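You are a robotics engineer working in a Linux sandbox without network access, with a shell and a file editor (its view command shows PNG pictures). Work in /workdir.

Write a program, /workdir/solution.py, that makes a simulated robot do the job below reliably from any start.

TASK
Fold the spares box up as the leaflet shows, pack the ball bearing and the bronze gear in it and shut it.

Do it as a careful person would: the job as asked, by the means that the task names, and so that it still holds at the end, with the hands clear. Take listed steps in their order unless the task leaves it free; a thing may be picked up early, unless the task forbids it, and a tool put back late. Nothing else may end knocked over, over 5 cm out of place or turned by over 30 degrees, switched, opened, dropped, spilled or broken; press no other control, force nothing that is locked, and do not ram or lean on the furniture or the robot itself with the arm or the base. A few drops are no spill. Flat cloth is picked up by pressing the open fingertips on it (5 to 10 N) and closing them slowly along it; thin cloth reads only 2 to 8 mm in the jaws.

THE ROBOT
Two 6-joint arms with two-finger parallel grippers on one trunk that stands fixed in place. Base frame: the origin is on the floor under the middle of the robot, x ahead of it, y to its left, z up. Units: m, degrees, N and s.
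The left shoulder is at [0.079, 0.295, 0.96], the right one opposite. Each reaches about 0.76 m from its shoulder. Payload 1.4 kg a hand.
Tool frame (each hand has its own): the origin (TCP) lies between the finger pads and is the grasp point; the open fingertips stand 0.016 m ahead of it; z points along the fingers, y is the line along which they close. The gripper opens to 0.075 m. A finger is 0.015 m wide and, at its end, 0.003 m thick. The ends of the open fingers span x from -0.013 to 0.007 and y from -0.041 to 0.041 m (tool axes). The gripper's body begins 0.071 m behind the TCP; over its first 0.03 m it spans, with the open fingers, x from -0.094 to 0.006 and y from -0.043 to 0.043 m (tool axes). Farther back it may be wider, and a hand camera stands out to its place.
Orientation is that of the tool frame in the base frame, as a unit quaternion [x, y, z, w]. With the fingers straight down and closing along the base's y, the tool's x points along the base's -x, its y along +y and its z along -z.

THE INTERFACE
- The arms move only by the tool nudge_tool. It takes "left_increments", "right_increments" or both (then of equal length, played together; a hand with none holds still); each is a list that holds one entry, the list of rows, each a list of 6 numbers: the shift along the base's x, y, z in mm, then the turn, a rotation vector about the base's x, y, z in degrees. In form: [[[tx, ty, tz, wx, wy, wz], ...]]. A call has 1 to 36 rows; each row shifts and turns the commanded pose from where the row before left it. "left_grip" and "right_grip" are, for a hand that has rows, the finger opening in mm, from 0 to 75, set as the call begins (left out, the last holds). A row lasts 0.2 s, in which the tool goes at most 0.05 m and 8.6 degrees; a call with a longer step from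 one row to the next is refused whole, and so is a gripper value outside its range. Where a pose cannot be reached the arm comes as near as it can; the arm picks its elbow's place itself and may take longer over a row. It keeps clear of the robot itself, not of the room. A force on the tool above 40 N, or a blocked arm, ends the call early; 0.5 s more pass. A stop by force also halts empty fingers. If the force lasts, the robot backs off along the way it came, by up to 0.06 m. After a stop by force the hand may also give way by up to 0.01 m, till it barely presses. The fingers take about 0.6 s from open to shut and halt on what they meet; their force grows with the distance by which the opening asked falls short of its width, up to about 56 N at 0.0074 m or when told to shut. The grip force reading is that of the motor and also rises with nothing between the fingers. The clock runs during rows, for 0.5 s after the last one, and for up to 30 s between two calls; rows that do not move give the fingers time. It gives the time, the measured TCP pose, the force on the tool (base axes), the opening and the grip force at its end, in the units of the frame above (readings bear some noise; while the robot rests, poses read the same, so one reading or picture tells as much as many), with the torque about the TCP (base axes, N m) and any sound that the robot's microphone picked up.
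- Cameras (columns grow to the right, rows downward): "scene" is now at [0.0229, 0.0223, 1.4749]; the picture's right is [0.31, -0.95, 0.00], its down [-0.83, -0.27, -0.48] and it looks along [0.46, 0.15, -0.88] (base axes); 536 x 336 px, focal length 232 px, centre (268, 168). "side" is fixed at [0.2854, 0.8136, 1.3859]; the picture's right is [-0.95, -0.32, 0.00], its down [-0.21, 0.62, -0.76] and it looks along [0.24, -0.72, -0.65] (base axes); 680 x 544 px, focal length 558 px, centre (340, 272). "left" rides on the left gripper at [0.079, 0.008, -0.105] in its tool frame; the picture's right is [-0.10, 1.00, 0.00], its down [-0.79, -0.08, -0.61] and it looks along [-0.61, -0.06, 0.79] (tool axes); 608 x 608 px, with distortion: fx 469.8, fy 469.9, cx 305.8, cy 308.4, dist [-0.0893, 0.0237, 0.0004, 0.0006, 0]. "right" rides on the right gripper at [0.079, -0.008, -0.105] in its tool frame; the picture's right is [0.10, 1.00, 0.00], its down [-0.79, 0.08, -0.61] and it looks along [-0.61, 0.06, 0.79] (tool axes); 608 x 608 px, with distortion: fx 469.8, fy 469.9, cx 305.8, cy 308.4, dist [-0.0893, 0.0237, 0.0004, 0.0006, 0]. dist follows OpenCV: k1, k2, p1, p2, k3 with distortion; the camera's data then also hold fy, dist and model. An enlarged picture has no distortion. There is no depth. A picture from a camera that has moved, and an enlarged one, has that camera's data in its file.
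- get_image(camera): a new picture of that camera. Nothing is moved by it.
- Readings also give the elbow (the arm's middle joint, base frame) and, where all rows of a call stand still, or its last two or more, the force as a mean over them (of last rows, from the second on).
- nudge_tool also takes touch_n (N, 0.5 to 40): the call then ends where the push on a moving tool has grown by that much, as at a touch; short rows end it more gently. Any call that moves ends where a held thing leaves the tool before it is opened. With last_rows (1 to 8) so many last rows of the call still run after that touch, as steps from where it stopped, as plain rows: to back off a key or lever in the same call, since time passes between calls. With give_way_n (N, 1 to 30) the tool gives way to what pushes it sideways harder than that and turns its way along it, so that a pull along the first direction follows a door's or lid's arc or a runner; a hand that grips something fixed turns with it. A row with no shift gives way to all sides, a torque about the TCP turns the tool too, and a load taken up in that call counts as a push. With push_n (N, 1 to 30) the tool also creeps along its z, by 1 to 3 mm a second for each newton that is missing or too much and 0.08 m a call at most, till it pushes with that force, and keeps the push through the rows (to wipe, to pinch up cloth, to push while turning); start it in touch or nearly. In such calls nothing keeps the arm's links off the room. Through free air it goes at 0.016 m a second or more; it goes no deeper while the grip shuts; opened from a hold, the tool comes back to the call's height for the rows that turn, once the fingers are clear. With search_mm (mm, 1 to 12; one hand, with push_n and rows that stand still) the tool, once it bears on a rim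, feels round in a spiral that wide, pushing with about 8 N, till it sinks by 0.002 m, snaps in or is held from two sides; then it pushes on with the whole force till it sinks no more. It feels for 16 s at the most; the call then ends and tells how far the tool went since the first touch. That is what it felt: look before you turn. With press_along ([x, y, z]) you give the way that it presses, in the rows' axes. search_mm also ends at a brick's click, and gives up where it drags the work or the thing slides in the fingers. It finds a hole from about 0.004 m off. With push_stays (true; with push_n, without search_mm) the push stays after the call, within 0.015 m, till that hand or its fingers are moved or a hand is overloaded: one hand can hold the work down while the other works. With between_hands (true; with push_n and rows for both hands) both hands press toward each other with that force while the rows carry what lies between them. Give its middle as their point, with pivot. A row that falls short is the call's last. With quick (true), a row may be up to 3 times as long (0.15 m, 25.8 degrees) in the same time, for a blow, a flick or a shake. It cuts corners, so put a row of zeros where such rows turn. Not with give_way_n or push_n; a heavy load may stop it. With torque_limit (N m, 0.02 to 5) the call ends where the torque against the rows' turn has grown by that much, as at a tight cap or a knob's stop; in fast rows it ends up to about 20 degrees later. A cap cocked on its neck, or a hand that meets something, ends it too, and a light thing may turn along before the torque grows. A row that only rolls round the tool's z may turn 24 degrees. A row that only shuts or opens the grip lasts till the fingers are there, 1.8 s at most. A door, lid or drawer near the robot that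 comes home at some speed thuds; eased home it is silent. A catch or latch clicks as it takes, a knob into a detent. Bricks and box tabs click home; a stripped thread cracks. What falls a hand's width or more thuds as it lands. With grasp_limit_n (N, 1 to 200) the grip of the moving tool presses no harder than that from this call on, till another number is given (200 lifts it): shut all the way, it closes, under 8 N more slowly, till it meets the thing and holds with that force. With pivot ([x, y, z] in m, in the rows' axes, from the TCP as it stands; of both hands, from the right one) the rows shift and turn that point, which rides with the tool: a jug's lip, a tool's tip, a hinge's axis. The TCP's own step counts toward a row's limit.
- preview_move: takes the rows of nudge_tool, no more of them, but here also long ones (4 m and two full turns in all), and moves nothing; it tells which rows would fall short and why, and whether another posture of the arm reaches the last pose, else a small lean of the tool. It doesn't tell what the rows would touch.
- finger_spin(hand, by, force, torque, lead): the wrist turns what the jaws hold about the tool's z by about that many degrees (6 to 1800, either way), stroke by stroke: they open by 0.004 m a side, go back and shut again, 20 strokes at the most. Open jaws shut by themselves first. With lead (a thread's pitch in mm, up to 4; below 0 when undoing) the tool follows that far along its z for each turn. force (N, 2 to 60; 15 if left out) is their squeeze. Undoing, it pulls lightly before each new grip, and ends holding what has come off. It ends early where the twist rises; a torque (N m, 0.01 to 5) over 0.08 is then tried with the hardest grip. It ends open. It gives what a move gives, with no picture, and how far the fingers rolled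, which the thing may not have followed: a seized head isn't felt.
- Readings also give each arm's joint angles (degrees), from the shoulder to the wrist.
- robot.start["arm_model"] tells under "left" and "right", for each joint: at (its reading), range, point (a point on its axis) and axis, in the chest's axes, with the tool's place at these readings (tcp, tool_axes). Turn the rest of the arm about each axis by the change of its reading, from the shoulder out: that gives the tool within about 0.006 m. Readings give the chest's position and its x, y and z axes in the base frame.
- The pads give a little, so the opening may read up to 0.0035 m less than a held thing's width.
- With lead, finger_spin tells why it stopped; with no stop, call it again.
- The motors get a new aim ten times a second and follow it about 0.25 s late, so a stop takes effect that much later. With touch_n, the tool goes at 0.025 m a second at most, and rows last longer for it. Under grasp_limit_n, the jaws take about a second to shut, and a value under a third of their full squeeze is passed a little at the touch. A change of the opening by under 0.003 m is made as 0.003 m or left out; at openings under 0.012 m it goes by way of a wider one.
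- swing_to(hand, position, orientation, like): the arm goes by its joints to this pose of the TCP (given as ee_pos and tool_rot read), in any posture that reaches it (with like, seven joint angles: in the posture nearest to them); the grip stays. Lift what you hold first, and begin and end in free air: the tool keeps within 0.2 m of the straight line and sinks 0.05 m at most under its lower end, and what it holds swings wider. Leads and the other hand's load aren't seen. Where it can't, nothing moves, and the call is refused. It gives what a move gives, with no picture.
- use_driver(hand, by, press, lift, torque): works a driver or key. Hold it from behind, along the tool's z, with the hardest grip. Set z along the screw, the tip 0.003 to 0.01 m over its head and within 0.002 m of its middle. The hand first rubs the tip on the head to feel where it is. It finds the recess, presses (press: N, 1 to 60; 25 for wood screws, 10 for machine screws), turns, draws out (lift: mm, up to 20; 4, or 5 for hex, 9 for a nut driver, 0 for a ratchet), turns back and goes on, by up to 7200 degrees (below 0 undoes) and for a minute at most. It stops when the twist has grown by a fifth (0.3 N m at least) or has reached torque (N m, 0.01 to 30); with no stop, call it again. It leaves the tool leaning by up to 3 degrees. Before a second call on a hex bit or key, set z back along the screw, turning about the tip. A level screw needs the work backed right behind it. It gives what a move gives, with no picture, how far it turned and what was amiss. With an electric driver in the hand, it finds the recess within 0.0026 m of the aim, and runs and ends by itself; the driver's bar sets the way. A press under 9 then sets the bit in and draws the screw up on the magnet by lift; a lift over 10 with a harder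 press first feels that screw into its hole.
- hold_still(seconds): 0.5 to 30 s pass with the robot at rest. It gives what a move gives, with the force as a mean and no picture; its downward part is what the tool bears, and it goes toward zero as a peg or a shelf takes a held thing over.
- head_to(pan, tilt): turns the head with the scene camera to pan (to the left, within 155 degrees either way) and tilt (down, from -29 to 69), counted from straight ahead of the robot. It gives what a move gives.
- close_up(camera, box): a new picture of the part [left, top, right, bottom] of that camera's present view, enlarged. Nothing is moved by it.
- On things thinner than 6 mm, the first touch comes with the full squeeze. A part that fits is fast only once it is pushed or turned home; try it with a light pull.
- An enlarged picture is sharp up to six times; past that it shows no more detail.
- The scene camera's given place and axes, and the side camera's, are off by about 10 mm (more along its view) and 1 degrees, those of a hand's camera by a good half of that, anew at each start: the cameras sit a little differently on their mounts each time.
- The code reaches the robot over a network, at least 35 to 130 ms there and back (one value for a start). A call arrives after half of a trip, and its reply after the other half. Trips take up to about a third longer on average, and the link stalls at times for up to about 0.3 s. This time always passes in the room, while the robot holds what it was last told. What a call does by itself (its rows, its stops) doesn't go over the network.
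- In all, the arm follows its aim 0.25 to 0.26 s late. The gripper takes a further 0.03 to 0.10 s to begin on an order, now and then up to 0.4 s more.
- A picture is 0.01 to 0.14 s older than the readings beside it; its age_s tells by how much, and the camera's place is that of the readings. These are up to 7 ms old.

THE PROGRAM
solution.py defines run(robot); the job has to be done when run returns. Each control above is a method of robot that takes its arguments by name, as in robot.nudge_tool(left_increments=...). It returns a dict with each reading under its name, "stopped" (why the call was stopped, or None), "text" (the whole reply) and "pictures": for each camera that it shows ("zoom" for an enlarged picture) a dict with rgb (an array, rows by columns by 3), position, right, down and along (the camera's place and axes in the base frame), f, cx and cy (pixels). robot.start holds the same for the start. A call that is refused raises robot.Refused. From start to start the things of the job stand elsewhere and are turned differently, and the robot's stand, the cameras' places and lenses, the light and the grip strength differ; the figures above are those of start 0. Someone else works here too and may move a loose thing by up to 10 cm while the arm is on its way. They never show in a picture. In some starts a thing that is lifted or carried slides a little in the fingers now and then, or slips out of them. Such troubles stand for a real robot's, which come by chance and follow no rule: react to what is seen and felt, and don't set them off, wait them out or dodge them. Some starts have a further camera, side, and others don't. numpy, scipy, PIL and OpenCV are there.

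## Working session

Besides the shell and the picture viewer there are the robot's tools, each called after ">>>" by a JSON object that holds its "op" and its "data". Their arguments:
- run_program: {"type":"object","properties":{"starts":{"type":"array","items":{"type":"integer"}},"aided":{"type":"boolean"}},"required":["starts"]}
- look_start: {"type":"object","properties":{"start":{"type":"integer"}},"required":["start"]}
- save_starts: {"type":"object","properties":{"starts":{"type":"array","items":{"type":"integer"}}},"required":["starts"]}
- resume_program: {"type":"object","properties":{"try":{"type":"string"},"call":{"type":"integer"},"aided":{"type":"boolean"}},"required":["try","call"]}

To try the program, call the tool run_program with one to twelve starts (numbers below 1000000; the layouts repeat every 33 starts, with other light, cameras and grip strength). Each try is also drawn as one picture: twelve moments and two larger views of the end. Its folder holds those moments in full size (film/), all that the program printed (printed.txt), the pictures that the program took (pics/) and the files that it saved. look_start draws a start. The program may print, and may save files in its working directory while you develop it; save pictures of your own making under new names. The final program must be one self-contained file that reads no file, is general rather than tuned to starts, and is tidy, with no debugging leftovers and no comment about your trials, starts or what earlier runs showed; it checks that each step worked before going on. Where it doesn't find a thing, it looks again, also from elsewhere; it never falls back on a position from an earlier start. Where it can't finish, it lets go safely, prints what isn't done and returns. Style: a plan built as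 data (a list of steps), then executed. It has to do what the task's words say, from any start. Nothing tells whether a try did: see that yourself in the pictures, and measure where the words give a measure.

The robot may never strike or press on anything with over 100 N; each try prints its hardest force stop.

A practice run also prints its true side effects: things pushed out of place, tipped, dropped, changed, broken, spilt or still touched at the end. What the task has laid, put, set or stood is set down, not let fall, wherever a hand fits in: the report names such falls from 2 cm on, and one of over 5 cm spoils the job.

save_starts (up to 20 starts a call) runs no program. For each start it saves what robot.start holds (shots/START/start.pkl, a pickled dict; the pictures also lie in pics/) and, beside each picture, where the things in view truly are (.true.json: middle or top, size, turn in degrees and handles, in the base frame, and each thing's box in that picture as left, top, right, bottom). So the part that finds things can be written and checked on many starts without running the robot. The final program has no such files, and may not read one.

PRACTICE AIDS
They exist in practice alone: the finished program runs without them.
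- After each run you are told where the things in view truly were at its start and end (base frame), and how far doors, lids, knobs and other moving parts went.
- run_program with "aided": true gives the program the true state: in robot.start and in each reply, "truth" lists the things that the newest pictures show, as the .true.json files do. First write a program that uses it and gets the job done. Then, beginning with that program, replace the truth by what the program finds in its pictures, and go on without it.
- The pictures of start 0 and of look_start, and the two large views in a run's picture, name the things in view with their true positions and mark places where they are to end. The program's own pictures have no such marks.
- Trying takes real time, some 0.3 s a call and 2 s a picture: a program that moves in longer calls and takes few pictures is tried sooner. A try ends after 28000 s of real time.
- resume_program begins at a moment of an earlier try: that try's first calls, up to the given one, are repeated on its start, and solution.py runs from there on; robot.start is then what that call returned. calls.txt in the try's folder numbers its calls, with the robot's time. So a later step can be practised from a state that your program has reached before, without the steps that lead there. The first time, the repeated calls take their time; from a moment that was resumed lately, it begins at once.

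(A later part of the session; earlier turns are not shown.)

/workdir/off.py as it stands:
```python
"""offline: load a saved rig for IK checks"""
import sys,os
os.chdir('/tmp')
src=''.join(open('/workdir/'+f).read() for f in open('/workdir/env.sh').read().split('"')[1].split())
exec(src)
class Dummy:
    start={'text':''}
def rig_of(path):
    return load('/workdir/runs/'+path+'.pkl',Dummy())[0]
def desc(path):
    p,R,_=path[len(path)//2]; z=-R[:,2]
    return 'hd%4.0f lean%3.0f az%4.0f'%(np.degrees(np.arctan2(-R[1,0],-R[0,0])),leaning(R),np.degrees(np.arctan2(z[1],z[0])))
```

```bash
cat /tmp/map_T.txt; echo; cat /tmp/map_LS.txt; cat /tmp/map.py
```

```text
T 410 0 0 pR 0.00 pL 0.82 pI 1.10 fR 0.71 fL 0.87 ro 1.04 LFE 1.08 RFE 0.96 LBE 1.08 RBE 0.96
T 410 70 0 pR 0.00 pL 0.95 pI 0.82 fR 1.02 fL 0.86 ro 0.70 LFE 1.08 RFE 0.96 LBE 1.08 RBE 0.96
T 410 -70 0 pR 0.00 pL 0.95 pI 1.30 fR 0.92 fL 0.86 ro 1.01 LFE 1.16 RFE 0.96 LBE 1.08 RBE 0.96
T 410 0 25 pR 1.30 pL 1.10 pI 1.30 fR 0.90 fL 1.02 ro 1.01 LFE 1.08 RFE 0.91 LBE 0.80 RBE 0.96
T 410 70 25 pR 1.30 pL 1.30 pI 1.30 fR 1.02 fL 0.87 ro 1.06 LFE 1.08 RFE 0.91 LBE 0.89 RBE 0.96
T 410 -70 25 pR 0.00 pL 1.10 pI 1.30 fR 1.02 fL 1.02 ro 0.19 LFE 1.20 RFE 0.91 LBE 0.80 RBE 0.96
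T 410 0 -25 pR 1.30 pL 1.10 pI 0.95 fR 0.90 fL 1.02 ro 0.99 LFE 0.86 RFE 0.96 LBE 1.08 RBE 0.80
T 410 70 -25 pR 0.00 pL 1.10 pI 1.30 fR 0.98 fL 1.02 ro 1.17 LFE 0.86 RFE 0.96 LBE 1.04 RBE 0.80
T 410 -70 -25 pR 1.30 pL 1.30 pI 1.10 fR 1.02 fL 0.87 ro 1.09 LFE 0.90 RFE 0.96 LBE 1.08 RBE 0.78
T 410 0 50 pR 1.30 pL 1.30 pI 1.30 fR 1.02 fL 1.02 ro -9.00 LFE 1.08 RFE 0.38 LBE 0.49 RBE 0.84
T 410 70 50 pR 1.30 pL 1.30 pI 0.00 fR 0.91 fL 1.02 ro -9.00 LFE 1.08 RFE -0.22 LBE 0.49 RBE 0.84
T 410 -70 50 pR 1.30 pL 0.95 pI 1.30 fR 1.02 fL 1.07 ro -9.00 LFE 1.08 RFE 0.50 LBE 0.49 RBE 0.84
T 410 0 -50 pR 1.30 pL 1.30 pI 1.30 fR 1.02 fL 1.02 ro 0.31 LFE 0.67 RFE 0.96 LBE 1.08 RBE 0.48
T 410 70 -50 pR 1.30 pL 0.95 pI 1.30 fR 1.02 fL 1.02 ro 0.31 LFE 0.67 RFE 0.96 LBE 1.08 RBE 0.48
T 410 -70 -50 pR 1.30 pL 1.30 pI 1.30 fR 1.02 fL 1.02 ro 0.31 LFE 0.67 RFE 0.96 LBE 1.08 RBE -0.16
T 410 0 80 pR 1.10 pL 0.82 pI 0.00 fR 1.09 fL 1.02 ro -9.00 LFE 1.02 RFE 0.56 LBE 0.72 RBE 0.76
T 410 70 80 pR 1.30 pL 1.30 pI 0.00 fR 1.02 fL 1.02 ro -9.00 LFE 0.90 RFE 0.66 LBE 0.72 RBE 0.69
T 410 -70 80 pR 1.30 pL 1.10 pI 0.00 fR 1.09 fL 1.07 ro -9.00 LFE 1.08 RFE 0.30 LBE 0.65 RBE 0.86
T 410 0 -80 pR 1.10 pL 0.82 pI 1.10 fR 1.09 fL 1.02 ro -9.00 LFE 0.64 RFE 0.95 LBE 0.59 RBE 0.27
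T 410 70 -80 pR 1.30 pL 1.10 pI 1.30 fR 1.09 fL 0.93 ro -9.00 LFE 0.59 RFE 0.96 LBE 0.74 RBE -0.23
T 410 -70 -80 pR 1.30 pL 1.30 pI 1.10 fR 1.16 fL 1.02 ro -9.00 LFE 0.65 RFE 0.77 LBE 0.38 RBE 0.72
T 350 0 0 pR 1.30 pL 1.10 pI 1.30 fR 1.07 fL -0.28 ro 1.05 LFE 1.04 RFE 0.96 LBE 1.08 RBE 0.96
T 350 70 0 pR 1.30 pL 1.10 pI 1.30 fR 1.02 fL 0.09 ro 1.08 LFE 0.95 RFE 0.96 LBE 1.08 RBE 0.96
T 350 -70 0 pR 1.30 pL 1.10 pI 1.30 fR 0.94 fL 0.09 ro 0.98 LFE 1.08 RFE 0.96 LBE 0.83 RBE 0.96
T 350 0 25 pR 1.30 pL 1.30 pI 1.30 fR 1.02 fL 0.50 ro 1.10 LFE 1.08 RFE 0.96 LBE 0.07 RBE 0.96
T 350 70 25 pR 1.30 pL 1.30 pI 1.30 fR 1.02 fL 0.51 ro 0.85 LFE 1.08 RFE 0.96 LBE 0.07 RBE 0.96
T 350 -70 25 pR 1.30 pL 1.30 pI 1.30 fR 1.02 fL 0.87 ro 1.09 LFE 1.08 RFE 0.98 LBE 0.06 RBE 0.96
T 350 0 -25 pR 1.30 pL 1.30 pI 0.70 fR 0.92 fL 0.50 ro 0.66 LFE -0.02 RFE 0.96 LBE 1.08 RBE 0.95
T 350 70 -25 pR 1.30 pL 1.30 pI 0.70 fR 0.93 fL 0.87 ro 0.66 LFE -0.02 RFE 0.96 LBE 1.08 RBE 0.92

L 410 0 0 pRW 0.00 pLW 0.82 pF 0.95 fRW 0.99 fLW 1.00 fF 1.18
L 410 70 0 pRW 1.30 pLW 0.95 pF 1.10 fRW 0.92 fLW 0.87 fF 1.18
L 410 -70 0 pRW 0.00 pLW 0.95 pF 1.10 fRW 0.87 fLW 0.87 fF 1.18
L 410 0 25 pRW 1.30 pLW 1.30 pF 1.10 fRW 0.97 fLW 1.02 fF 1.18
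L 410 70 25 pRW 1.30 pLW 1.30 pF 0.95 fRW 1.02 fLW 0.96 fF 1.02
L 410 -70 25 pRW 0.00 pLW 1.10 pF 1.10 fRW 1.02 fLW 1.02 fF 1.18
L 410 0 -25 pRW 1.30 pLW 1.10 pF 1.10 fRW 1.02 fLW 0.92 fF 1.02
L 410 70 -25 pRW 0.00 pLW 0.82 pF 1.10 fRW 1.02 fLW 1.02 fF 1.02
L 410 -70 -25 pRW 1.30 pLW 1.10 pF 0.95 fRW 1.02 fLW 0.98 fF 1.18
L 410 0 50 pRW 1.30 pLW 1.30 pF 1.10 fRW 1.02 fLW 1.02 fF 1.02
L 410 70 50 pRW 1.30 pLW 1.30 pF 1.10 fRW 0.94 fLW 1.02 fF 1.02
L 410 -70 50 pRW 1.30 pLW 1.30 pF 1.10 fRW 1.02 fLW 1.02 fF 1.03
L 410 0 -50 pRW 1.30 pLW 1.30 pF 1.10 fRW 1.02 fLW 1.02 fF 1.02
L 410 70 -50 pRW 1.10 pLW 0.95 pF 1.10 fRW 1.02 fLW 1.07 fF 1.02
L 410 -70 -50 pRW 1.30 pLW 1.30 pF 1.10 fRW 1.02 fLW 1.02 fF 1.02
L 410 0 80 pRW 1.10 pLW 1.30 pF 0.95 fRW 1.02 fLW 1.02 fF 1.02
L 410 70 80 pRW 1.30 pLW 1.30 pF 0.82 fRW 1.02 fLW 1.02 fF 1.00
L 410 -70 80 pRW 1.30 pLW 1.10 pF 1.10 fRW 1.02 fLW 1.02 fF 1.00
L 410 0 -80 pRW 1.10 pLW 0.82 pF 0.00 fRW 1.02 fLW 1.02 fF 1.02
L 410 70 -80 pRW 1.30 pLW 1.10 pF 1.10 fRW 1.02 fLW 1.02 fF 0.97
L 410 -70 -80 pRW 1.30 pLW 1.30 pF 0.60 fRW 1.02 fLW 1.02 fF 1.02
L 350 0 0 pRW 1.30 pLW 1.10 pF 1.10 fRW 0.93 fLW 0.41 fF 1.18
L 350 70 0 pRW 1.30 pLW 1.10 pF 1.10 fRW 0.97 fLW 0.40 fF 1.18
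L 350 -70 0 pRW 1.30 pLW 1.10 pF 1.10 fRW 1.02 fLW 0.17 fF 1.18
L 350 0 25 pRW 1.30 pLW 1.30 pF 0.95 fRW 1.02 fLW 0.70 fF 1.18
L 350 70 25 pRW 1.30 pLW 1.30 pF 0.95 fRW 1.02 fLW 0.70 fF 1.18
L 350 -70 25 pRW 1.30 pLW 1.30 pF 0.95 fRW 1.02 fLW 0.69 fF 1.18
L 350 0 -25 pRW 1.30 pLW 1.30 pF 1.10 fRW 1.02 fLW 0.71 fF 0.93
L 350 70 -25 pRW 1.30 pLW 1.30 pF 1.10 fRW 1.02 fLW 1.02 fF 1.02
L 350 -70 -25 pRW 1.30 pLW 1.30 pF 1.10 fRW 1.02 fLW 0.71 fF 1.16
L 350 0 50 pRW 1.30 pLW 1.30 pF 0.95 fRW 0.97 fLW 1.01 fF 1.06
L 350 70 50 pRW 1.30 pLW 1.30 pF 0.95 fRW 1.07 fLW 0.89 fF 1.08
L 350 -70 50 pRW 1.30 pLW 0.95 pF 0.95 fRW 1.02 fLW 1.02 fF 0.99
L 350 0 -50 pRW 1.30 pLW 1.30 pF 1.10 fRW 1.10 fLW 0.93 fF 1.02
L 350 70 -50 pRW 1.30 pLW 0.95 pF 1.10 fRW 1.02 fLW 1.02 fF 1.02
L 350 -70 -50 pRW 1.30 pLW 1.30 pF 1.10 fRW 1.02 fLW 0.96 fF 1.08
L 350 0 80 pRW 1.30 pLW 1.30 pF 1.10 fRW 1.02 fLW 1.02 fF 0.71
L 350 70 80 pRW 1.30 pLW 1.30 pF 1.10 fRW 1.02 fLW 0.97 fF 0.86
L 350 -70 80 pRW 1.30 pLW 1.10 pF 1.10 fRW 1.02 fLW 0.94 fF 0.71
L 350 0 -80 pRW 1.10 pLW 1.30 pF 1.10 fRW 1.02 fLW 1.02 fF 1.02
L 350 70 -80 pRW 1.30 pLW 1.10 pF 1.10 fRW 1.02 fLW 1.07 fF 1.02
L 350 -70 -80 pRW 1.30 pLW 1.30 pF 1.10 fRW 1.02 fLW 1.02 fF 1.02
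L 470 0 0 pRW 0.00 pLW 0.70 pF 0.70 fRW 0.69 fLW 0.87 fF 1.18
L 470 70 0 pRW 0.00 pLW 0.70 pF 1.10 fRW 0.57 fLW 0.94 fF 1.07
L 470 -70 0 pRW 0.00 pLW 0.70 pF 0.00 fRW 0.38 fLW 0.87 fF 1.02
L 470 0 25 pRW 0.00 pLW 0.95 pF 0.60 fRW 1.02 fLW 1.02 fF 1.02
L 470 70 25 pRW 0.00 pLW 0.95 pF 0.82 fRW 1.02 fLW 0.99 fF 1.07
L 470 -70 25 pRW 0.00 pLW 0.70 pF 1.10 fRW 0.87 fLW 0.82 fF 1.15
L 470 0 -25 pRW 0.00 pLW 0.82 pF 1.10 fRW 0.87 fLW 0.92 fF 1.02
L 470 70 -25 pRW 0.00 pLW 0.70 pF 1.10 fRW 0.87 fLW 0.74 fF 1.05
L 470 -70 -25 pRW 0.00 pLW 0.95 pF 0.00 fRW 1.02 fLW 1.02 fF 1.13
L 470 0 50 pRW 1.30 pLW 1.30 pF 1.10 fRW 1.02 fLW 1.02 fF 1.07
L 470 70 50 pRW 1.30 pLW 1.30 pF 0.70 fRW 1.02 fLW 1.02 fF 0.63
L 470 -70 50 pRW 0.00 pLW 0.82 pF 1.10 fRW 0.91 fLW 1.02 fF 1.02
L 470 0 -50 pRW 0.00 pLW 1.30 pF 0.00 fRW 1.02 fLW 1.02 fF 1.02
L 470 70 -50 pRW 0.00 pLW 0.70 pF 1.10 fRW 0.92 fLW 0.57 fF 0.93
L 470 -70 -50 pRW 1.30 pLW 1.30 pF 0.00 fRW 1.02 fLW 1.07 fF 1.02
L 470 0 80 pRW 0.95 pLW 0.70 pF 0.70 fRW 1.02 fLW 1.02 fF 1.01
L 470 70 80 pRW 1.30 pLW 1.30 pF 0.70 fRW 1.02 fLW 1.02 fF 0.87
L 470 -70 80 pRW 0.00 pLW 0.95 pF 0.82 fRW 1.08 fLW 1.02 fF 1.02
L 470 0 -80 pRW 0.82 pLW 0.60 pF 0.00 fRW 1.02 fLW 1.02 fF 0.74
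L 470 70 -80 pRW 0.00 pLW 0.95 pF 0.00 fRW 1.02 fLW 0.93 fF 0.85
L 470 -70 -80 pRW 1.30 pLW 1.30 pF 0.00 fRW 1.02 fLW 1.02 fF 0.52
L 530 0 0 pRW 0.00 pLW 0.00 pF 0.00 fRW -9.00 fLW -9.00 fF 1.07
L 530 70 0 pRW 0.00 pLW 0.00 pF 0.70 fRW -0.03 fLW 0.47 fF 0.32
L 530 -70 0 pRW 0.00 pLW 0.00 pF 0.00 fRW -9.00 fLW 0.10 fF 1.00
L 530 0 25 pRW 0.00 pLW 0.00 pF 0.00 fRW 0.72 fLW 0.29 fF 0.87
L 530 70 25 pRW 0.00 pLW 0.70 pF 0.60 fRW 0.31 fLW 0.91 fF -0.29
L 530 -70 25 pRW 0.00 pLW 0.00 pF 0.00 fRW 0.47 fLW -0.10 fF 1.07
L 530 0 -25 pRW 0.00 pLW 0.00 pF 0.00 fRW 0.54 fLW -9.00 fF 1.02
L 530 70 -25 pRW 0.00 pLW 0.00 pF 0.00 fRW -9.00 fLW -0.16 fF 0.47
L 530 -70 -25 pRW 0.00 pLW 0.60 pF 0.00 fRW 0.47 fLW 0.59 fF 0.96
L 530 0 50 pRW 0.00 pLW 0.00 pF 0.00 fRW 0.94 fLW 0.87 fF 0.31
L 530 70 50 pRW 0.00 pLW 1.10 pF 0.00 fRW 0.43 fLW 1.02 fF -0.14
L 530 -70 50 pRW 0.00 pLW 0.60 pF 0.70 fRW 1.02 fLW -0.27 fF 1.02
L 530 0 -50 pRW 0.00 pLW 0.00 pF 0.00 fRW 0.88 fLW 0.22 fF 0.87
L 530 70 -50 pRW 0.00 pLW 0.00 pF 0.00 fRW 0.87 fLW -0.93 fF 0.32
L 530 -70 -50 pRW 0.00 pLW 0.70 pF 0.00 fRW 0.27 fLW 1.02 fF 0.87
L 530 0 80 pRW 0.00 pLW 0.00 pF 0.00 fRW 1.07 fLW 0.99 fF -9.00
L 530 70 80 pRW 0.95 pLW 0.00 pF 0.00 fRW 0.64 fLW 1.02 fF 0.12
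L 530 -70 80 pRW 0.00 pLW 0.70 pF 0.60 fRW 0.93 fLW 0.39 fF 0.54
import os; os.environ['OMP_NUM_THREADS']='1'; os.environ['OPENBLAS_NUM_THREADS']='1'
exec(open('/workdir/off.py').read())
L=Lab(Dummy(),'079_start6/packed'); H=Hands(L.rig,L.box); H.back_x=2000
for a in L.rig.arms.values(): a.error=ERROR_MEAN.copy()
S={'right side':88,'left side':88}; IW={'front wall':0,'wall top':1,'inner wall':16}
E4={n:92 for n in FRONT_EARS+BACK_EARS}; T=S|E4|{'front wall':90,'wall top':92,'inner wall':87}
W=T|{'left lid wing':95,'right lid wing':95}; F=W|{'lid flap':63}
def pinch(n):
    for roll in (52,44,38,33,28,24):
        sc=H.alone(lambda side:H.pinches(side,n,roll))[0]
        if sc>0.5: return roll/40
    return 0
def ear(name):
    y=np.sign(PANELS[name][1][1]); spots=[(x,-y*far) for x in (0,40,-40) for far in (40,100)]
    return H.pair(lambda side:H.holds(side,spots,[H.box]),lambda side:H.ear_sweeps(side,name,145))[0]
def roll():
    spots=[(x,y) for x in (0,30,-30) for y in (30,50)]
    return H.pair(lambda side:H.holds(side,spots,[H.box],lean=20),H.front_rolls)[0]
G={'T':[('pR',{},lambda:pinch('right side')),('pL',{},lambda:pinch('left side')),('pI',S,lambda:pinch('inner wall')),
  ('fR',{'right side':20},lambda:H.plan_fold('right side',147)[0]),('fL',{'right side':88,'left side':20},lambda:H.plan_fold('left side',147)[0]),
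  ('ro',S|IW|E4,roll)]+[(SHORT[n],S|IW,lambda n=n:ear(n)) for n in FRONT_EARS+BACK_EARS],
 'L':[('pRW',T,lambda:pinch('right lid wing')),('pLW',T,lambda:pinch('left lid wing')),('pF',W,lambda:pinch('lid flap')),
  ('fRW',T|{'right lid wing':22},lambda:H.plan_fold('right lid wing',160)[0]),('fLW',T|{'right lid wing':95,'left lid wing':22},lambda:H.plan_fold('left lid wing',160)[0]),
  ('fF',W|{'lid flap':22},lambda:H.plan_fold('lid flap',110)[0])],
 'S':[('li',F,lambda:H.plan_lift(64)[0]),('sh',F|{'back wall':32},lambda:H.plan_shut()[0])]}
out=open('/tmp/map_%s.txt'%sys.argv[1],'a')
for g in sys.argv[1]:
  for x in (410,350,470,530):
    for yaw in (0,25,-25,50,-50,80,-80):
      for y in (0,70,-70):
        c=vec(x,y,0)-(rot_z(yaw)@vec(0,193,0) if g=='L' else 0); o=[]
        for k,(tag,ang,fn) in enumerate(G[g]):
            H.box=Box(c,yaw,ang)
            try: sc=fn()
            except Exception as e: sc=-8
            o.append(sc)
        print(g,x,y,yaw,' '.join('%s %.2f'%(t[0],s) for t,s in zip(G[g],o)),file=out,flush=True)
```

```bash
cd /workdir; cat dev/a_head.py dev/b_arm.py dev/c_view.py
```

```text
from contextlib import suppress

import numpy as np
import cv2
from scipy.optimize import least_squares
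from scipy.spatial import cKDTree
from scipy.spatial.transform import Rotation

# Lengths are in mm and angles in degrees. The world frame is the base frame with z = 0 on the table.
TABLE = 740.0
EX, EY, EZ = np.eye(3)
HANDS = ("left", "right")


class Failed(Exception):
    """A step could not be done."""


class Slipped(Failed):
    """What the jaws held has left them."""


def vec(*v):
    return np.array(v, float)


def vecs(*parts):
    """Vectors from their parts, which may be arrays."""
    return np.stack(np.broadcast_arrays(*parts), -1).astype(float)


def norm(v):
    return np.sqrt(dot(v, v))


def unit(v):
    return v / norm(v)[..., None]


def dot(a, b):
    return (a * b).sum(-1)


def turned(R, v):
    return (R @ v[..., None])[..., 0]


def inverse(R):
    return np.swapaxes(R, -1, -2)


def rot(v):
    """Rotation matrices of rotation vectors."""
    v = np.radians(v)
    return Rotation.from_rotvec(v.reshape(-1, 3)).as_matrix().reshape(*v.shape, 3)


def rotvec(R):
    return np.degrees(Rotation.from_matrix(R.reshape(-1, 3, 3)).as_rotvec()).reshape(R.shape[:-1])


def rot_z(a):
    return rot(vecs(0, 0, a))


def sind(a):
    return np.sin(np.radians(a))


def cosd(a):
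    return np.cos(np.radians(a))


def wrap(a):
    return (a + 180) % 360 - 180


def to_world(p):
    return np.asarray(p, float) * 1000 - TABLE * EZ


def cross(a, b):
    return a[..., [1, 2, 0]] * b[..., [2, 0, 1]] - a[..., [2, 0, 1]] * b[..., [1, 2, 0]]


# ---------------------------------------------------------------- arms

JOINTS = [0, 1, 3, 4, 5, 6]
TIP = vec(0, 0, 16)                    # middle of the fingertips, in the tool frame
WRIST = vec(-44, 0, -182.3)            # where the last two joints' axes meet, from the fingertips
WRIST_LINK = 74.0
MOST_LAG = 95                          # a command much farther from the tool counts as a blocked arm
SENSE = {"left": vec(-1, 1, 1, 1, 1, -1), "right": vec(1, 1, 1, 1, -1, 1)}
MASSES = vec(0, 1.3, 1.0, 0.45, 0.4, 0.7)
# Balls (x, y, z, radius) that stand for the hand's body and camera in the tool's axes, and for the wrist in its own.
BODY_BALLS = np.array([(x, way * y, z, r) for way in (-1, 1) for x, y, z, r in
                       ((-95, 24, -83, 10), (0, 26, -78, 8), (-74, 40, -106, 8), (-20, 40, -106, 8))]
                      + [(-20, 0, -50, 12), (-44, 0, -105, 36), (-44, 0, -160, 28), (87, 0, -137, 14), (44, 0, -132, 9)], float)
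WRIST_BALLS = np.array([(-8, 0, -8, 30), (25, 0, 0, 29), (73, 0, 3, 31), (68, 0, -23, 32), (4, 0, -65, 49)], float)
FOREARM_BALLS = np.array([(55, 26), (148, 27), (225, 45)], float)
RADII = np.r_[BODY_BALLS[:, 3], WRIST_BALLS[:, 3], FOREARM_BALLS[:, 1]]
STIFFNESS = vec(80, 80, 80, 10, 10, 10) * np.pi / 180 * 1000     # N mm per degree
SAG = vec(0, -0.15, -0.2, -0.05, -0.05, -0.08)                    # middle of the band in which friction holds a joint
FRICTION = vec(0.58, 0.48, 0.45, 0.8, 0.93, 0.8)                  # half its width, which grows with the joint's load
FRICTION_PER_LOAD = vec(0, 0.115, 0.1, 0, 0, 0)
LINK_FLEX = 0.1                                                   # share of a joint's yielding that its link adds
PLAY = vec(0.16, 0.04, 0, 0.05, 0.1, 0.12)                        # how far a link trails its motor
# Error model: joint offsets, joint flex under weight, shift and tilt of the shoulder, shift and tilt of the camera.
ERROR_MEAN = np.r_[[0] * 6, 0, 0, 0.1, 0.6, 1.0, 0.5, 0, 0, 0, 0, -1.2, 0, [0] * 6]
ERROR_SIGMA = np.r_[1, 1, 1, 1.5, 2, 2, 0.01, 0.1, 0.2, 0.4, 0.4, 0.5, 12, 12, 6, 0.4, 0.4, 1.5, 5, 5, 5, 0.7, 0.7, 0.7]


class Arm:
    """Kinematics of one arm, the errors of its readings, and the state of its command."""

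    def __init__(self, start, side):
        model = start["arm_model"][side]
        chest = to_world(start["chest position"])
        self.side = side
        self.q0 = np.array(model["at"])[JOINTS]
        self.limits = np.array(model["range"])[JOINTS]
        self.points = np.array(model["point"])[JOINTS] * 1000 + chest
        self.axes = unit(np.array(model["axis"])[JOINTS])
        self.spins = cross(np.eye(3), self.axes[:, None])
        self.R0 = Rotation.from_matrix(np.array(model["tool_axes"]).T).as_matrix()
        self.tip0 = np.array(model["tcp"]) * 1000 + chest + self.R0 @ TIP
        view = View(start["pictures"][side])
        self.camera = self.R0.T @ (view.p - to_world(start[side + "_ee_pos"])) - TIP, self.R0.T @ view.R
        self.error = ERROR_MEAN.copy()
        self.sightings = []
        self.tips_seen = None
        self.sag = SAG.copy()
        self.slack = np.zeros(6)
        self.q = self.q0.copy()
        self.read(start)
        self.command = self.q.copy()
        self.wanted = self.q.copy()
        self.offset = np.zeros(6)
        self.trim = np.zeros(6)
        self.give = np.zeros(6)
        self.goal = None
        self.exact = True
        self.opening = self.gap

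    def read(self, reply):
        R = Rotation.from_quat(reply[self.side + "_tool_rot"]).as_matrix()
        self.q = self.invert(self.chain, to_world(reply[self.side + "_ee_pos"]) + R @ TIP, R)[0] - PLAY * self.slack
        self.gap = reply[self.side + "_finger_gap"] * 1000
        self.squeeze = reply[self.side + "_grip_force"]
        self.force = np.array(reply[self.side + "_wrist_force"])

    def chain(self, q):
        """Fingertip place, tool axes, joint axes and joint places for the joint angles q."""
        change = np.radians(q - self.q0)[..., None, None]
        turns = np.eye(3) + np.sin(change) * self.spins + (1 - np.cos(change)) * (self.spins @ self.spins)
        R, point = turns[..., 0, :, :], self.points[0]
        axes, points = np.empty((2, *q.shape, 3))
        for i, link in enumerate(np.diff(np.r_[self.points, [self.tip0]], axis=0)):
            if i:
                R = R @ turns[..., i, :, :]
            axes[..., i, :], points[..., i, :] = (R.reshape(-1, 3) @ self.axes[i]).reshape(R.shape[:-1]), point
            point = point + (R.reshape(-1, 3) @ link).reshape(R.shape[:-1])
        return point, (R.reshape(-1, 3) @ self.R0).reshape(R.shape), axes, points

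    def weight_torque(self, q):
        p, R, axes, points = self.chain(q)
        centres = (points + np.roll(points, -1, -2)) / 2
        centres[..., 4, :], centres[..., 5, :] = points[..., 5, :], p + R @ [-35, 0, -100]
        beyond = np.triu(np.ones((6, 6))) * MASSES
        return dot(cross(beyond @ centres - beyond.sum(1)[:, None] * points, -0.00981 * EZ), axes)

    def true_chain(self, q, error=None, torque=None):
        """As chain, but where the arm truly is when it reads q."""
        e = self.error if error is None else error
        torque = self.weight_torque(q) if torque is None else torque
        p, R, axes, points = self.chain(q + e[:6] + e[6:12] * torque)
        tilt, foot = rot(e[15:18]), self.points[0]
        return ((p - foot) @ tilt.T + foot + e[12:15], tilt @ R, axes @ tilt.T,
                (points - foot) @ tilt.T + foot + e[12:15])

    def pose(self):
        return self.true_chain(self.q)[:2]

    def plane_angles(self, p, R):
        """Joint angles in closed form, but for their zeros. Places in the arm's plane are complex: up + i out."""
        shoulder = self.points[1] - self.points[0]
        upper, fore = norm(np.diff(self.points[1:4], axis=0))
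        wrist, fingers = p + R @ WRIST - self.points[0], R[..., 2]
        out = unit(wrist * [1, 1, 0])
        across = cross(EZ, out)
        pitch = np.arctan2(-dot(fingers, out), -fingers[..., 2]) + np.pi
        span = (wrist[..., 2] - shoulder[2] + 1j * (dot(wrist, out) - norm(shoulder[:2]))
                - WRIST_LINK * np.exp(1j * pitch))
        bend = np.arccos(np.clip((abs(span) ** 2 - upper ** 2 - fore ** 2) / (2 * upper * fore), -1, 1))
        lift = np.angle(span) - np.angle(upper + fore * np.exp(1j * bend))
        pin = cross(across, fingers)
        return np.degrees(vecs(np.arctan2(out[..., 1], out[..., 0]), lift, bend, pitch - lift - bend,
                               np.arcsin(dot(fingers, across)), np.arctan2(-dot(pin, R[..., 1]), dot(pin, R[..., 0]))))

    def invert(self, chain, p, R, rounds=4):
        zeros = self.q0 - SENSE[self.side] * self.plane_angles(self.tip0, self.R0)
        aim_p, aim_R = p, R
        for _ in range(rounds):
            q = zeros + SENSE[self.side] * self.plane_angles(aim_p, aim_R)
            pq, Rq = chain(q)[:2]
            aim_p, aim_R = aim_p + p - pq, R @ inverse(Rq) @ aim_R
        return q, norm(p - pq)

    def margin(self, q):
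        """How far a posture is from the joints' limits and from the stretched arm."""
        return np.minimum(np.minimum(q - self.limits[:, 0], self.limits[:, 1] - q).min(-1), q[..., 2] - 22)

    def solve(self, p, R, rounds=4):
        """Joint readings at which the hand truly has this pose."""
        return self.invert(self.true_chain, p, R, rounds)[0]

    def yielding(self, q, load):
        """How far the joints give way under a load (force, torque)."""
        p, _, axes, points = self.chain(q)
        return (dot(cross(axes, p[..., None, :] - points), load[..., None, :3])
                + dot(axes, load[..., None, 3:])) / STIFFNESS

    def lag(self, q, ahead):
        """How far from the tool's centre a command lies that is so far ahead of the joints."""
        (p0, R0), (p1, R1) = self.chain(q)[:2], self.chain(q + ahead)[:2]
        return norm(p1 - p0 - (R1 - R0) @ TIP)

    def balls(self, p, R, _, points):
        """Centres of the balls that stand for the hand's body, its camera, the wrist and the forearm of a chain."""
        wrist, bend, elbow = p + R @ WRIST, points[..., 3, :], points[..., 2, :]
        across, link = unit(cross(EZ, wrist - points[..., 0, :])), unit(wrist - bend)
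        return np.concatenate([p[..., None, :] + BODY_BALLS[:, :3] @ inverse(R),
                               wrist[..., None, :] + WRIST_BALLS[:, :3] @ np.stack([cross(link, across), across, link], -2),
                               bend[..., None, :] + FOREARM_BALLS[:, :1] * unit(elbow - bend)[..., None, :]], -2)

    def mount(self, error=None):
        e = self.error if error is None else error
        return self.camera[0] + e[18:21], rot(e[21:24]) @ self.camera[1]

    def camera_pose(self, q, error=None, torque=None):
        p, R = self.true_chain(q, error, torque)[:2]
        offset, turn = self.mount(error)
        return p + R @ offset, R @ turn

    def joints_of(self, view):
        """The joint readings that belong to a picture of this arm's camera."""
        R = view.R @ self.camera[1].T
        return self.invert(self.chain, view.p - R @ self.camera[0], R)[0] - PLAY * self.slack

    def calibrate(self):
        """Fit the error model to the camera poses and fingertips seen so far."""
        torques = [self.weight_torque(q) for q, *_ in self.sightings]
        lever = self.camera[1].T @ -self.camera[0]

        def misses(e):
            out = [(e - ERROR_MEAN) / ERROR_SIGMA]
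            for (q, p, R, weight), torque in zip(self.sightings, torques):
                pc, Rc = self.camera_pose(q, e, torque)
                out.append(weight @ np.r_[R.T @ (pc + Rc @ lever - p) - lever, rotvec(R.T @ Rc)])
            if self.tips_seen is not None:
                view, corners, pixels = self.tips_seen
                offset, turn = self.mount(e)
                out.append((view.pixels((corners - offset) @ turn) - pixels).ravel() / 0.6)
            return np.concatenate(out)

        self.error = least_squares(misses, self.error, x_scale=ERROR_SIGMA, loss="soft_l1", f_scale=2.5, max_nfev=8).x

    def friction(self, q):
        return FRICTION + FRICTION_PER_LOAD * np.abs(self.weight_torque(q))

    def aim(self, q, load):
        """The command that brings the joints on to q through their friction and exerts a load (force, torque)."""
        give = self.yielding(q, load)
        step = q - self.wanted + LINK_FLEX * (give - self.give)
        share = 1 - np.exp(-np.abs(step) / (0.08 if load[2] > -8 else 0.3))
        self.offset += (self.sag + np.sign(step) * self.friction(q) - self.offset) * share
        self.slack += (np.sign(step) - self.slack) * share
        self.wanted, self.give = q, give
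        ahead = self.offset + self.trim + give
        return q + ahead * min(1, MOST_LAG / (self.lag(q, ahead) + 1))

    def learn_sag(self):
        """After a free move: learn from how far the moving joints stayed behind their command."""
        self.offset = self.command - self.q
        surprise = self.offset - self.sag - np.sign(self.slack) * self.friction(self.q)
        self.sag += 0.12 * np.clip(surprise, -0.5, 0.5) * (np.abs(self.slack) > 0.95)
        self.wanted = self.q.copy()

    def correct(self, q):
        """The command that takes up the last small way to q."""
        p, _, axes, points = self.chain(q)
        step = q - self.q
        way = np.sign(step) * (np.linalg.norm(cross(axes, p - points), axis=1) * np.radians(np.abs(step)) > 0.35)
        edge = self.sag + way * (self.friction(q) - 0.08)
        self.offset = self.command - self.q
        self.offset = np.where((edge - self.offset) * way > 0, edge, self.offset)
        self.slack = np.where(way != 0, way, self.slack)
        self.wanted = q
        return self.q + step * np.abs(way) + self.offset

    def row_to(self, command):
        (p0, R0), (p1, R1) = self.chain(self.command)[:2], self.chain(command)[:2]
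        self.command = command
        return np.r_[p1 - R1 @ TIP - p0 + R0 @ TIP, rotvec(R1 @ R0.T)]


# ---------------------------------------------------------------- pictures

class View:
    """A picture with its camera: place p and axes R (right, down, along) in the world."""

    def __init__(self, picture):
        self.rgb = np.asarray(picture["rgb"])
        self.p = to_world(picture["position"])
        self.R = Rotation.from_matrix(np.c_[picture["right"], picture["down"], picture["along"]]).as_matrix()
        self.f = vec(picture["f"], picture.get("fy") or picture["f"])
        self.centre = vec(picture["cx"], picture["cy"])
        self.dist = np.array(picture["dist"] if picture.get("dist") is not None else [0] * 5, float)
        self.smooth = cv2.GaussianBlur(self.rgb.astype(np.float32), (0, 0), 0.7)

    def pixels(self, X):
        """Pixels of points in the camera's frame."""
        depth = np.maximum(X[..., 2], 1)
        x, y = X[..., 0] / depth, X[..., 1] / depth
        k1, k2, p1, p2, _ = self.dist
        r = np.minimum(x * x + y * y, 1.5)
        g = 1 + k1 * r + k2 * r * r
        x, y = x * g + 2 * p1 * x * y + p2 * (r + 2 * x * x), y * g + p1 * (r + 2 * y * y) + 2 * p2 * x * y
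        return np.stack([x, y], -1) * self.f + self.centre

    def project(self, P):
        return self.pixels((P - self.p) @ self.R)

    def sample(self, uv, image=None):
        """Colours at these pixels; NaN outside the picture."""
        uv = np.clip(uv - 0.5, -50, 5000).astype(np.float32)
        return cv2.remap(self.smooth if image is None else image, uv[..., 0], uv[..., 1], cv2.INTER_LINEAR,
                         borderMode=cv2.BORDER_CONSTANT, borderValue=(np.nan,) * 4)


def blueness(rgb):
    return (rgb[..., 2] - rgb[..., 0]) / (rgb.sum(-1) + 30)


# Outline of the flat blank's right half in the box's frame: x to the right side, y toward the lid.
CARD = 3.0
OUTLINE = [[(0, -170.2), (24, -170.2)], [(27, -173.2), (57, -173.2)], [(61, -170.2), (70.6, -170.2), (73.5, -122.5)],
           [(79.9, -90), (79.9, -130.8), (109.5, -130.8), (119.3, -111), (119.3, -74)], [(121.3, -73), (121.3, 73)],
           [(119.3, 74), (119.3, 104.9), (109.3, 124.9), (79.9, 124.9)],
           [(72, 127.6), (81.1, 130.1), (90.1, 137.8), (99.2, 150.4), (108.4, 168), (108.4, 242.7), (72, 256.2)],
           [(66, 264.5), (55.1, 299), (0, 299)]]


def outline_points(step=3.0):
    """Points on the top face's outline, and the direction of the outline at each."""
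    points, ways = [], []
    for line in OUTLINE:
        for a, b in zip(np.array(line[:-1]), np.array(line[1:])):
            length, way = np.linalg.norm(b - a), unit(b - a)
            for t in np.linspace(2, length - 2, max(2, int(length / step))):
                x, y = a + t * way
                points += [(x, y, CARD), (-x, y, CARD)]
                ways += [(way[0], way[1], 0), (way[0], -way[1], 0)]
    return np.array(points), np.array(ways)


def find_edges(view, X, ways, reach):
    """Card-to-table edges near the outline points X (camera frame): pixels, normals, which were found."""
    uv = view.pixels(X)
    along = view.pixels(X + ways) - uv
    normal = np.c_[-along[:, 1], along[:, 0]] / (np.linalg.norm(along, axis=1)[:, None] + 1e-9)
    steps = np.arange(-reach - 6, reach + 6.1, 0.5)
    rgb = view.sample(uv[:, None] + steps[None, :, None] * normal[:, None])
    blue, tint = rgb[..., 2] - rgb[..., 0], blueness(rgb)
    plausible = (tint[:, 6:-18] > 0.08) & (np.minimum(tint[:, 18:-6], tint[:, 24:]) < -0.04)
    drop = np.where(plausible, np.nan_to_num(blue[:, 10:-14] - blue[:, 14:-10]), 0)
    best = np.argmax(drop * (1 - 0.3 * np.abs(steps[12:-12]) / reach), 1)
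    rows = np.arange(len(best))
    found = (drop[rows, best] > 10) & (X[:, 2] > 30) & (best > 0) & (best < drop.shape[1] - 1)
    shift = steps[12:-12][best]
    if reach <= 4:
        level = np.nan_to_num(blue - 0.5 * blue[rows, best + 5][:, None])
        away = np.where((level[:, :-1] > 0) & (level[:, 1:] <= 0), np.abs(steps[:-1] - shift[:, None]), 99)
        k = away.argmin(1)
        found &= away[rows, k] < 3
        shift = steps[k] + 0.5 * level[rows, k] / (level[rows, k] - level[rows, k + 1] + 1e-9)
    return uv + shift[:, None] * normal, normal, found


def locate_camera(view, points, ways, about, reaches=(40, 30, 20, 12, 8, 4, 3, 3)):
    """Move the view's camera till the outline (world frame) lies on the edges. Gives the fit's covariance or None."""
    for reach in reaches:
        target, normal, found = find_edges(view, (points - view.p) @ view.R, ways @ view.R, reach)
        if found.sum() < 40:
            return None
        target, normal = target[found], normal[found]
        sigma = max(reach / 5, 0.5)
        for _ in range(4):
            X = (points[found] - view.p) @ view.R
            uv = view.pixels(X)
            miss = ((target - uv) * normal).sum(1)
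            slope = np.stack([((view.pixels(X + 0.01 * e) - uv) * normal).sum(1) * 100 for e in np.eye(3)], 1)
            J = -np.c_[slope, np.radians(cross(X - about, slope))]
            weight = 1 / (sigma ** 2 + miss ** 2)
            H = J.T @ (J * weight[:, None]) + np.diag([1 / 10 ** 2] * 3 + [1 / 3 ** 2] * 3) * (10 if reach > 10 else 1)
            step = np.linalg.solve(H, J.T @ (weight * miss))
            pivot = view.p + view.R @ (about + step[:3])
            view.R = view.R @ rot(step[3:])
            view.p = pivot - view.R @ about
    close = np.abs(miss) < 1.2
    return np.linalg.inv(H) if close.sum() >= 60 and close.mean() > 0.7 else None


def find_fingertips(views, expected):
    """The two fingertips' ends in pictures of one hand camera: what stays dark while the background changes."""
    bright = np.max([v.smooth.max(2) for v in views], 0)
    tips = []
    for u, v in expected.astype(int):
        patch = cv2.resize(bright[v - 50:v + 70, u - 55:u + 55], None, fx=4, fy=4, interpolation=cv2.INTER_LINEAR)
        finger, ground = np.percentile(patch[-120:], 12), np.percentile(patch[:80], 30)
        count, labels, stats, _ = cv2.connectedComponentsWithStats((patch < (finger + ground) / 2).astype(np.uint8))
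        if count < 2:
            return None
        blob = labels == 1 + np.argmax(stats[1:, cv2.CC_STAT_AREA])
        top = np.flatnonzero(blob.sum(1) >= 6)[0]
        columns = np.flatnonzero(blob[min(top + 16, len(blob) - 1)])
        if top == 0 or not 25 < len(columns) < 70:
            return None
        tips.append((u - 55 + (columns.mean() + 0.5) / 4, v - 50 + top / 4))
    return np.array(tips)
```

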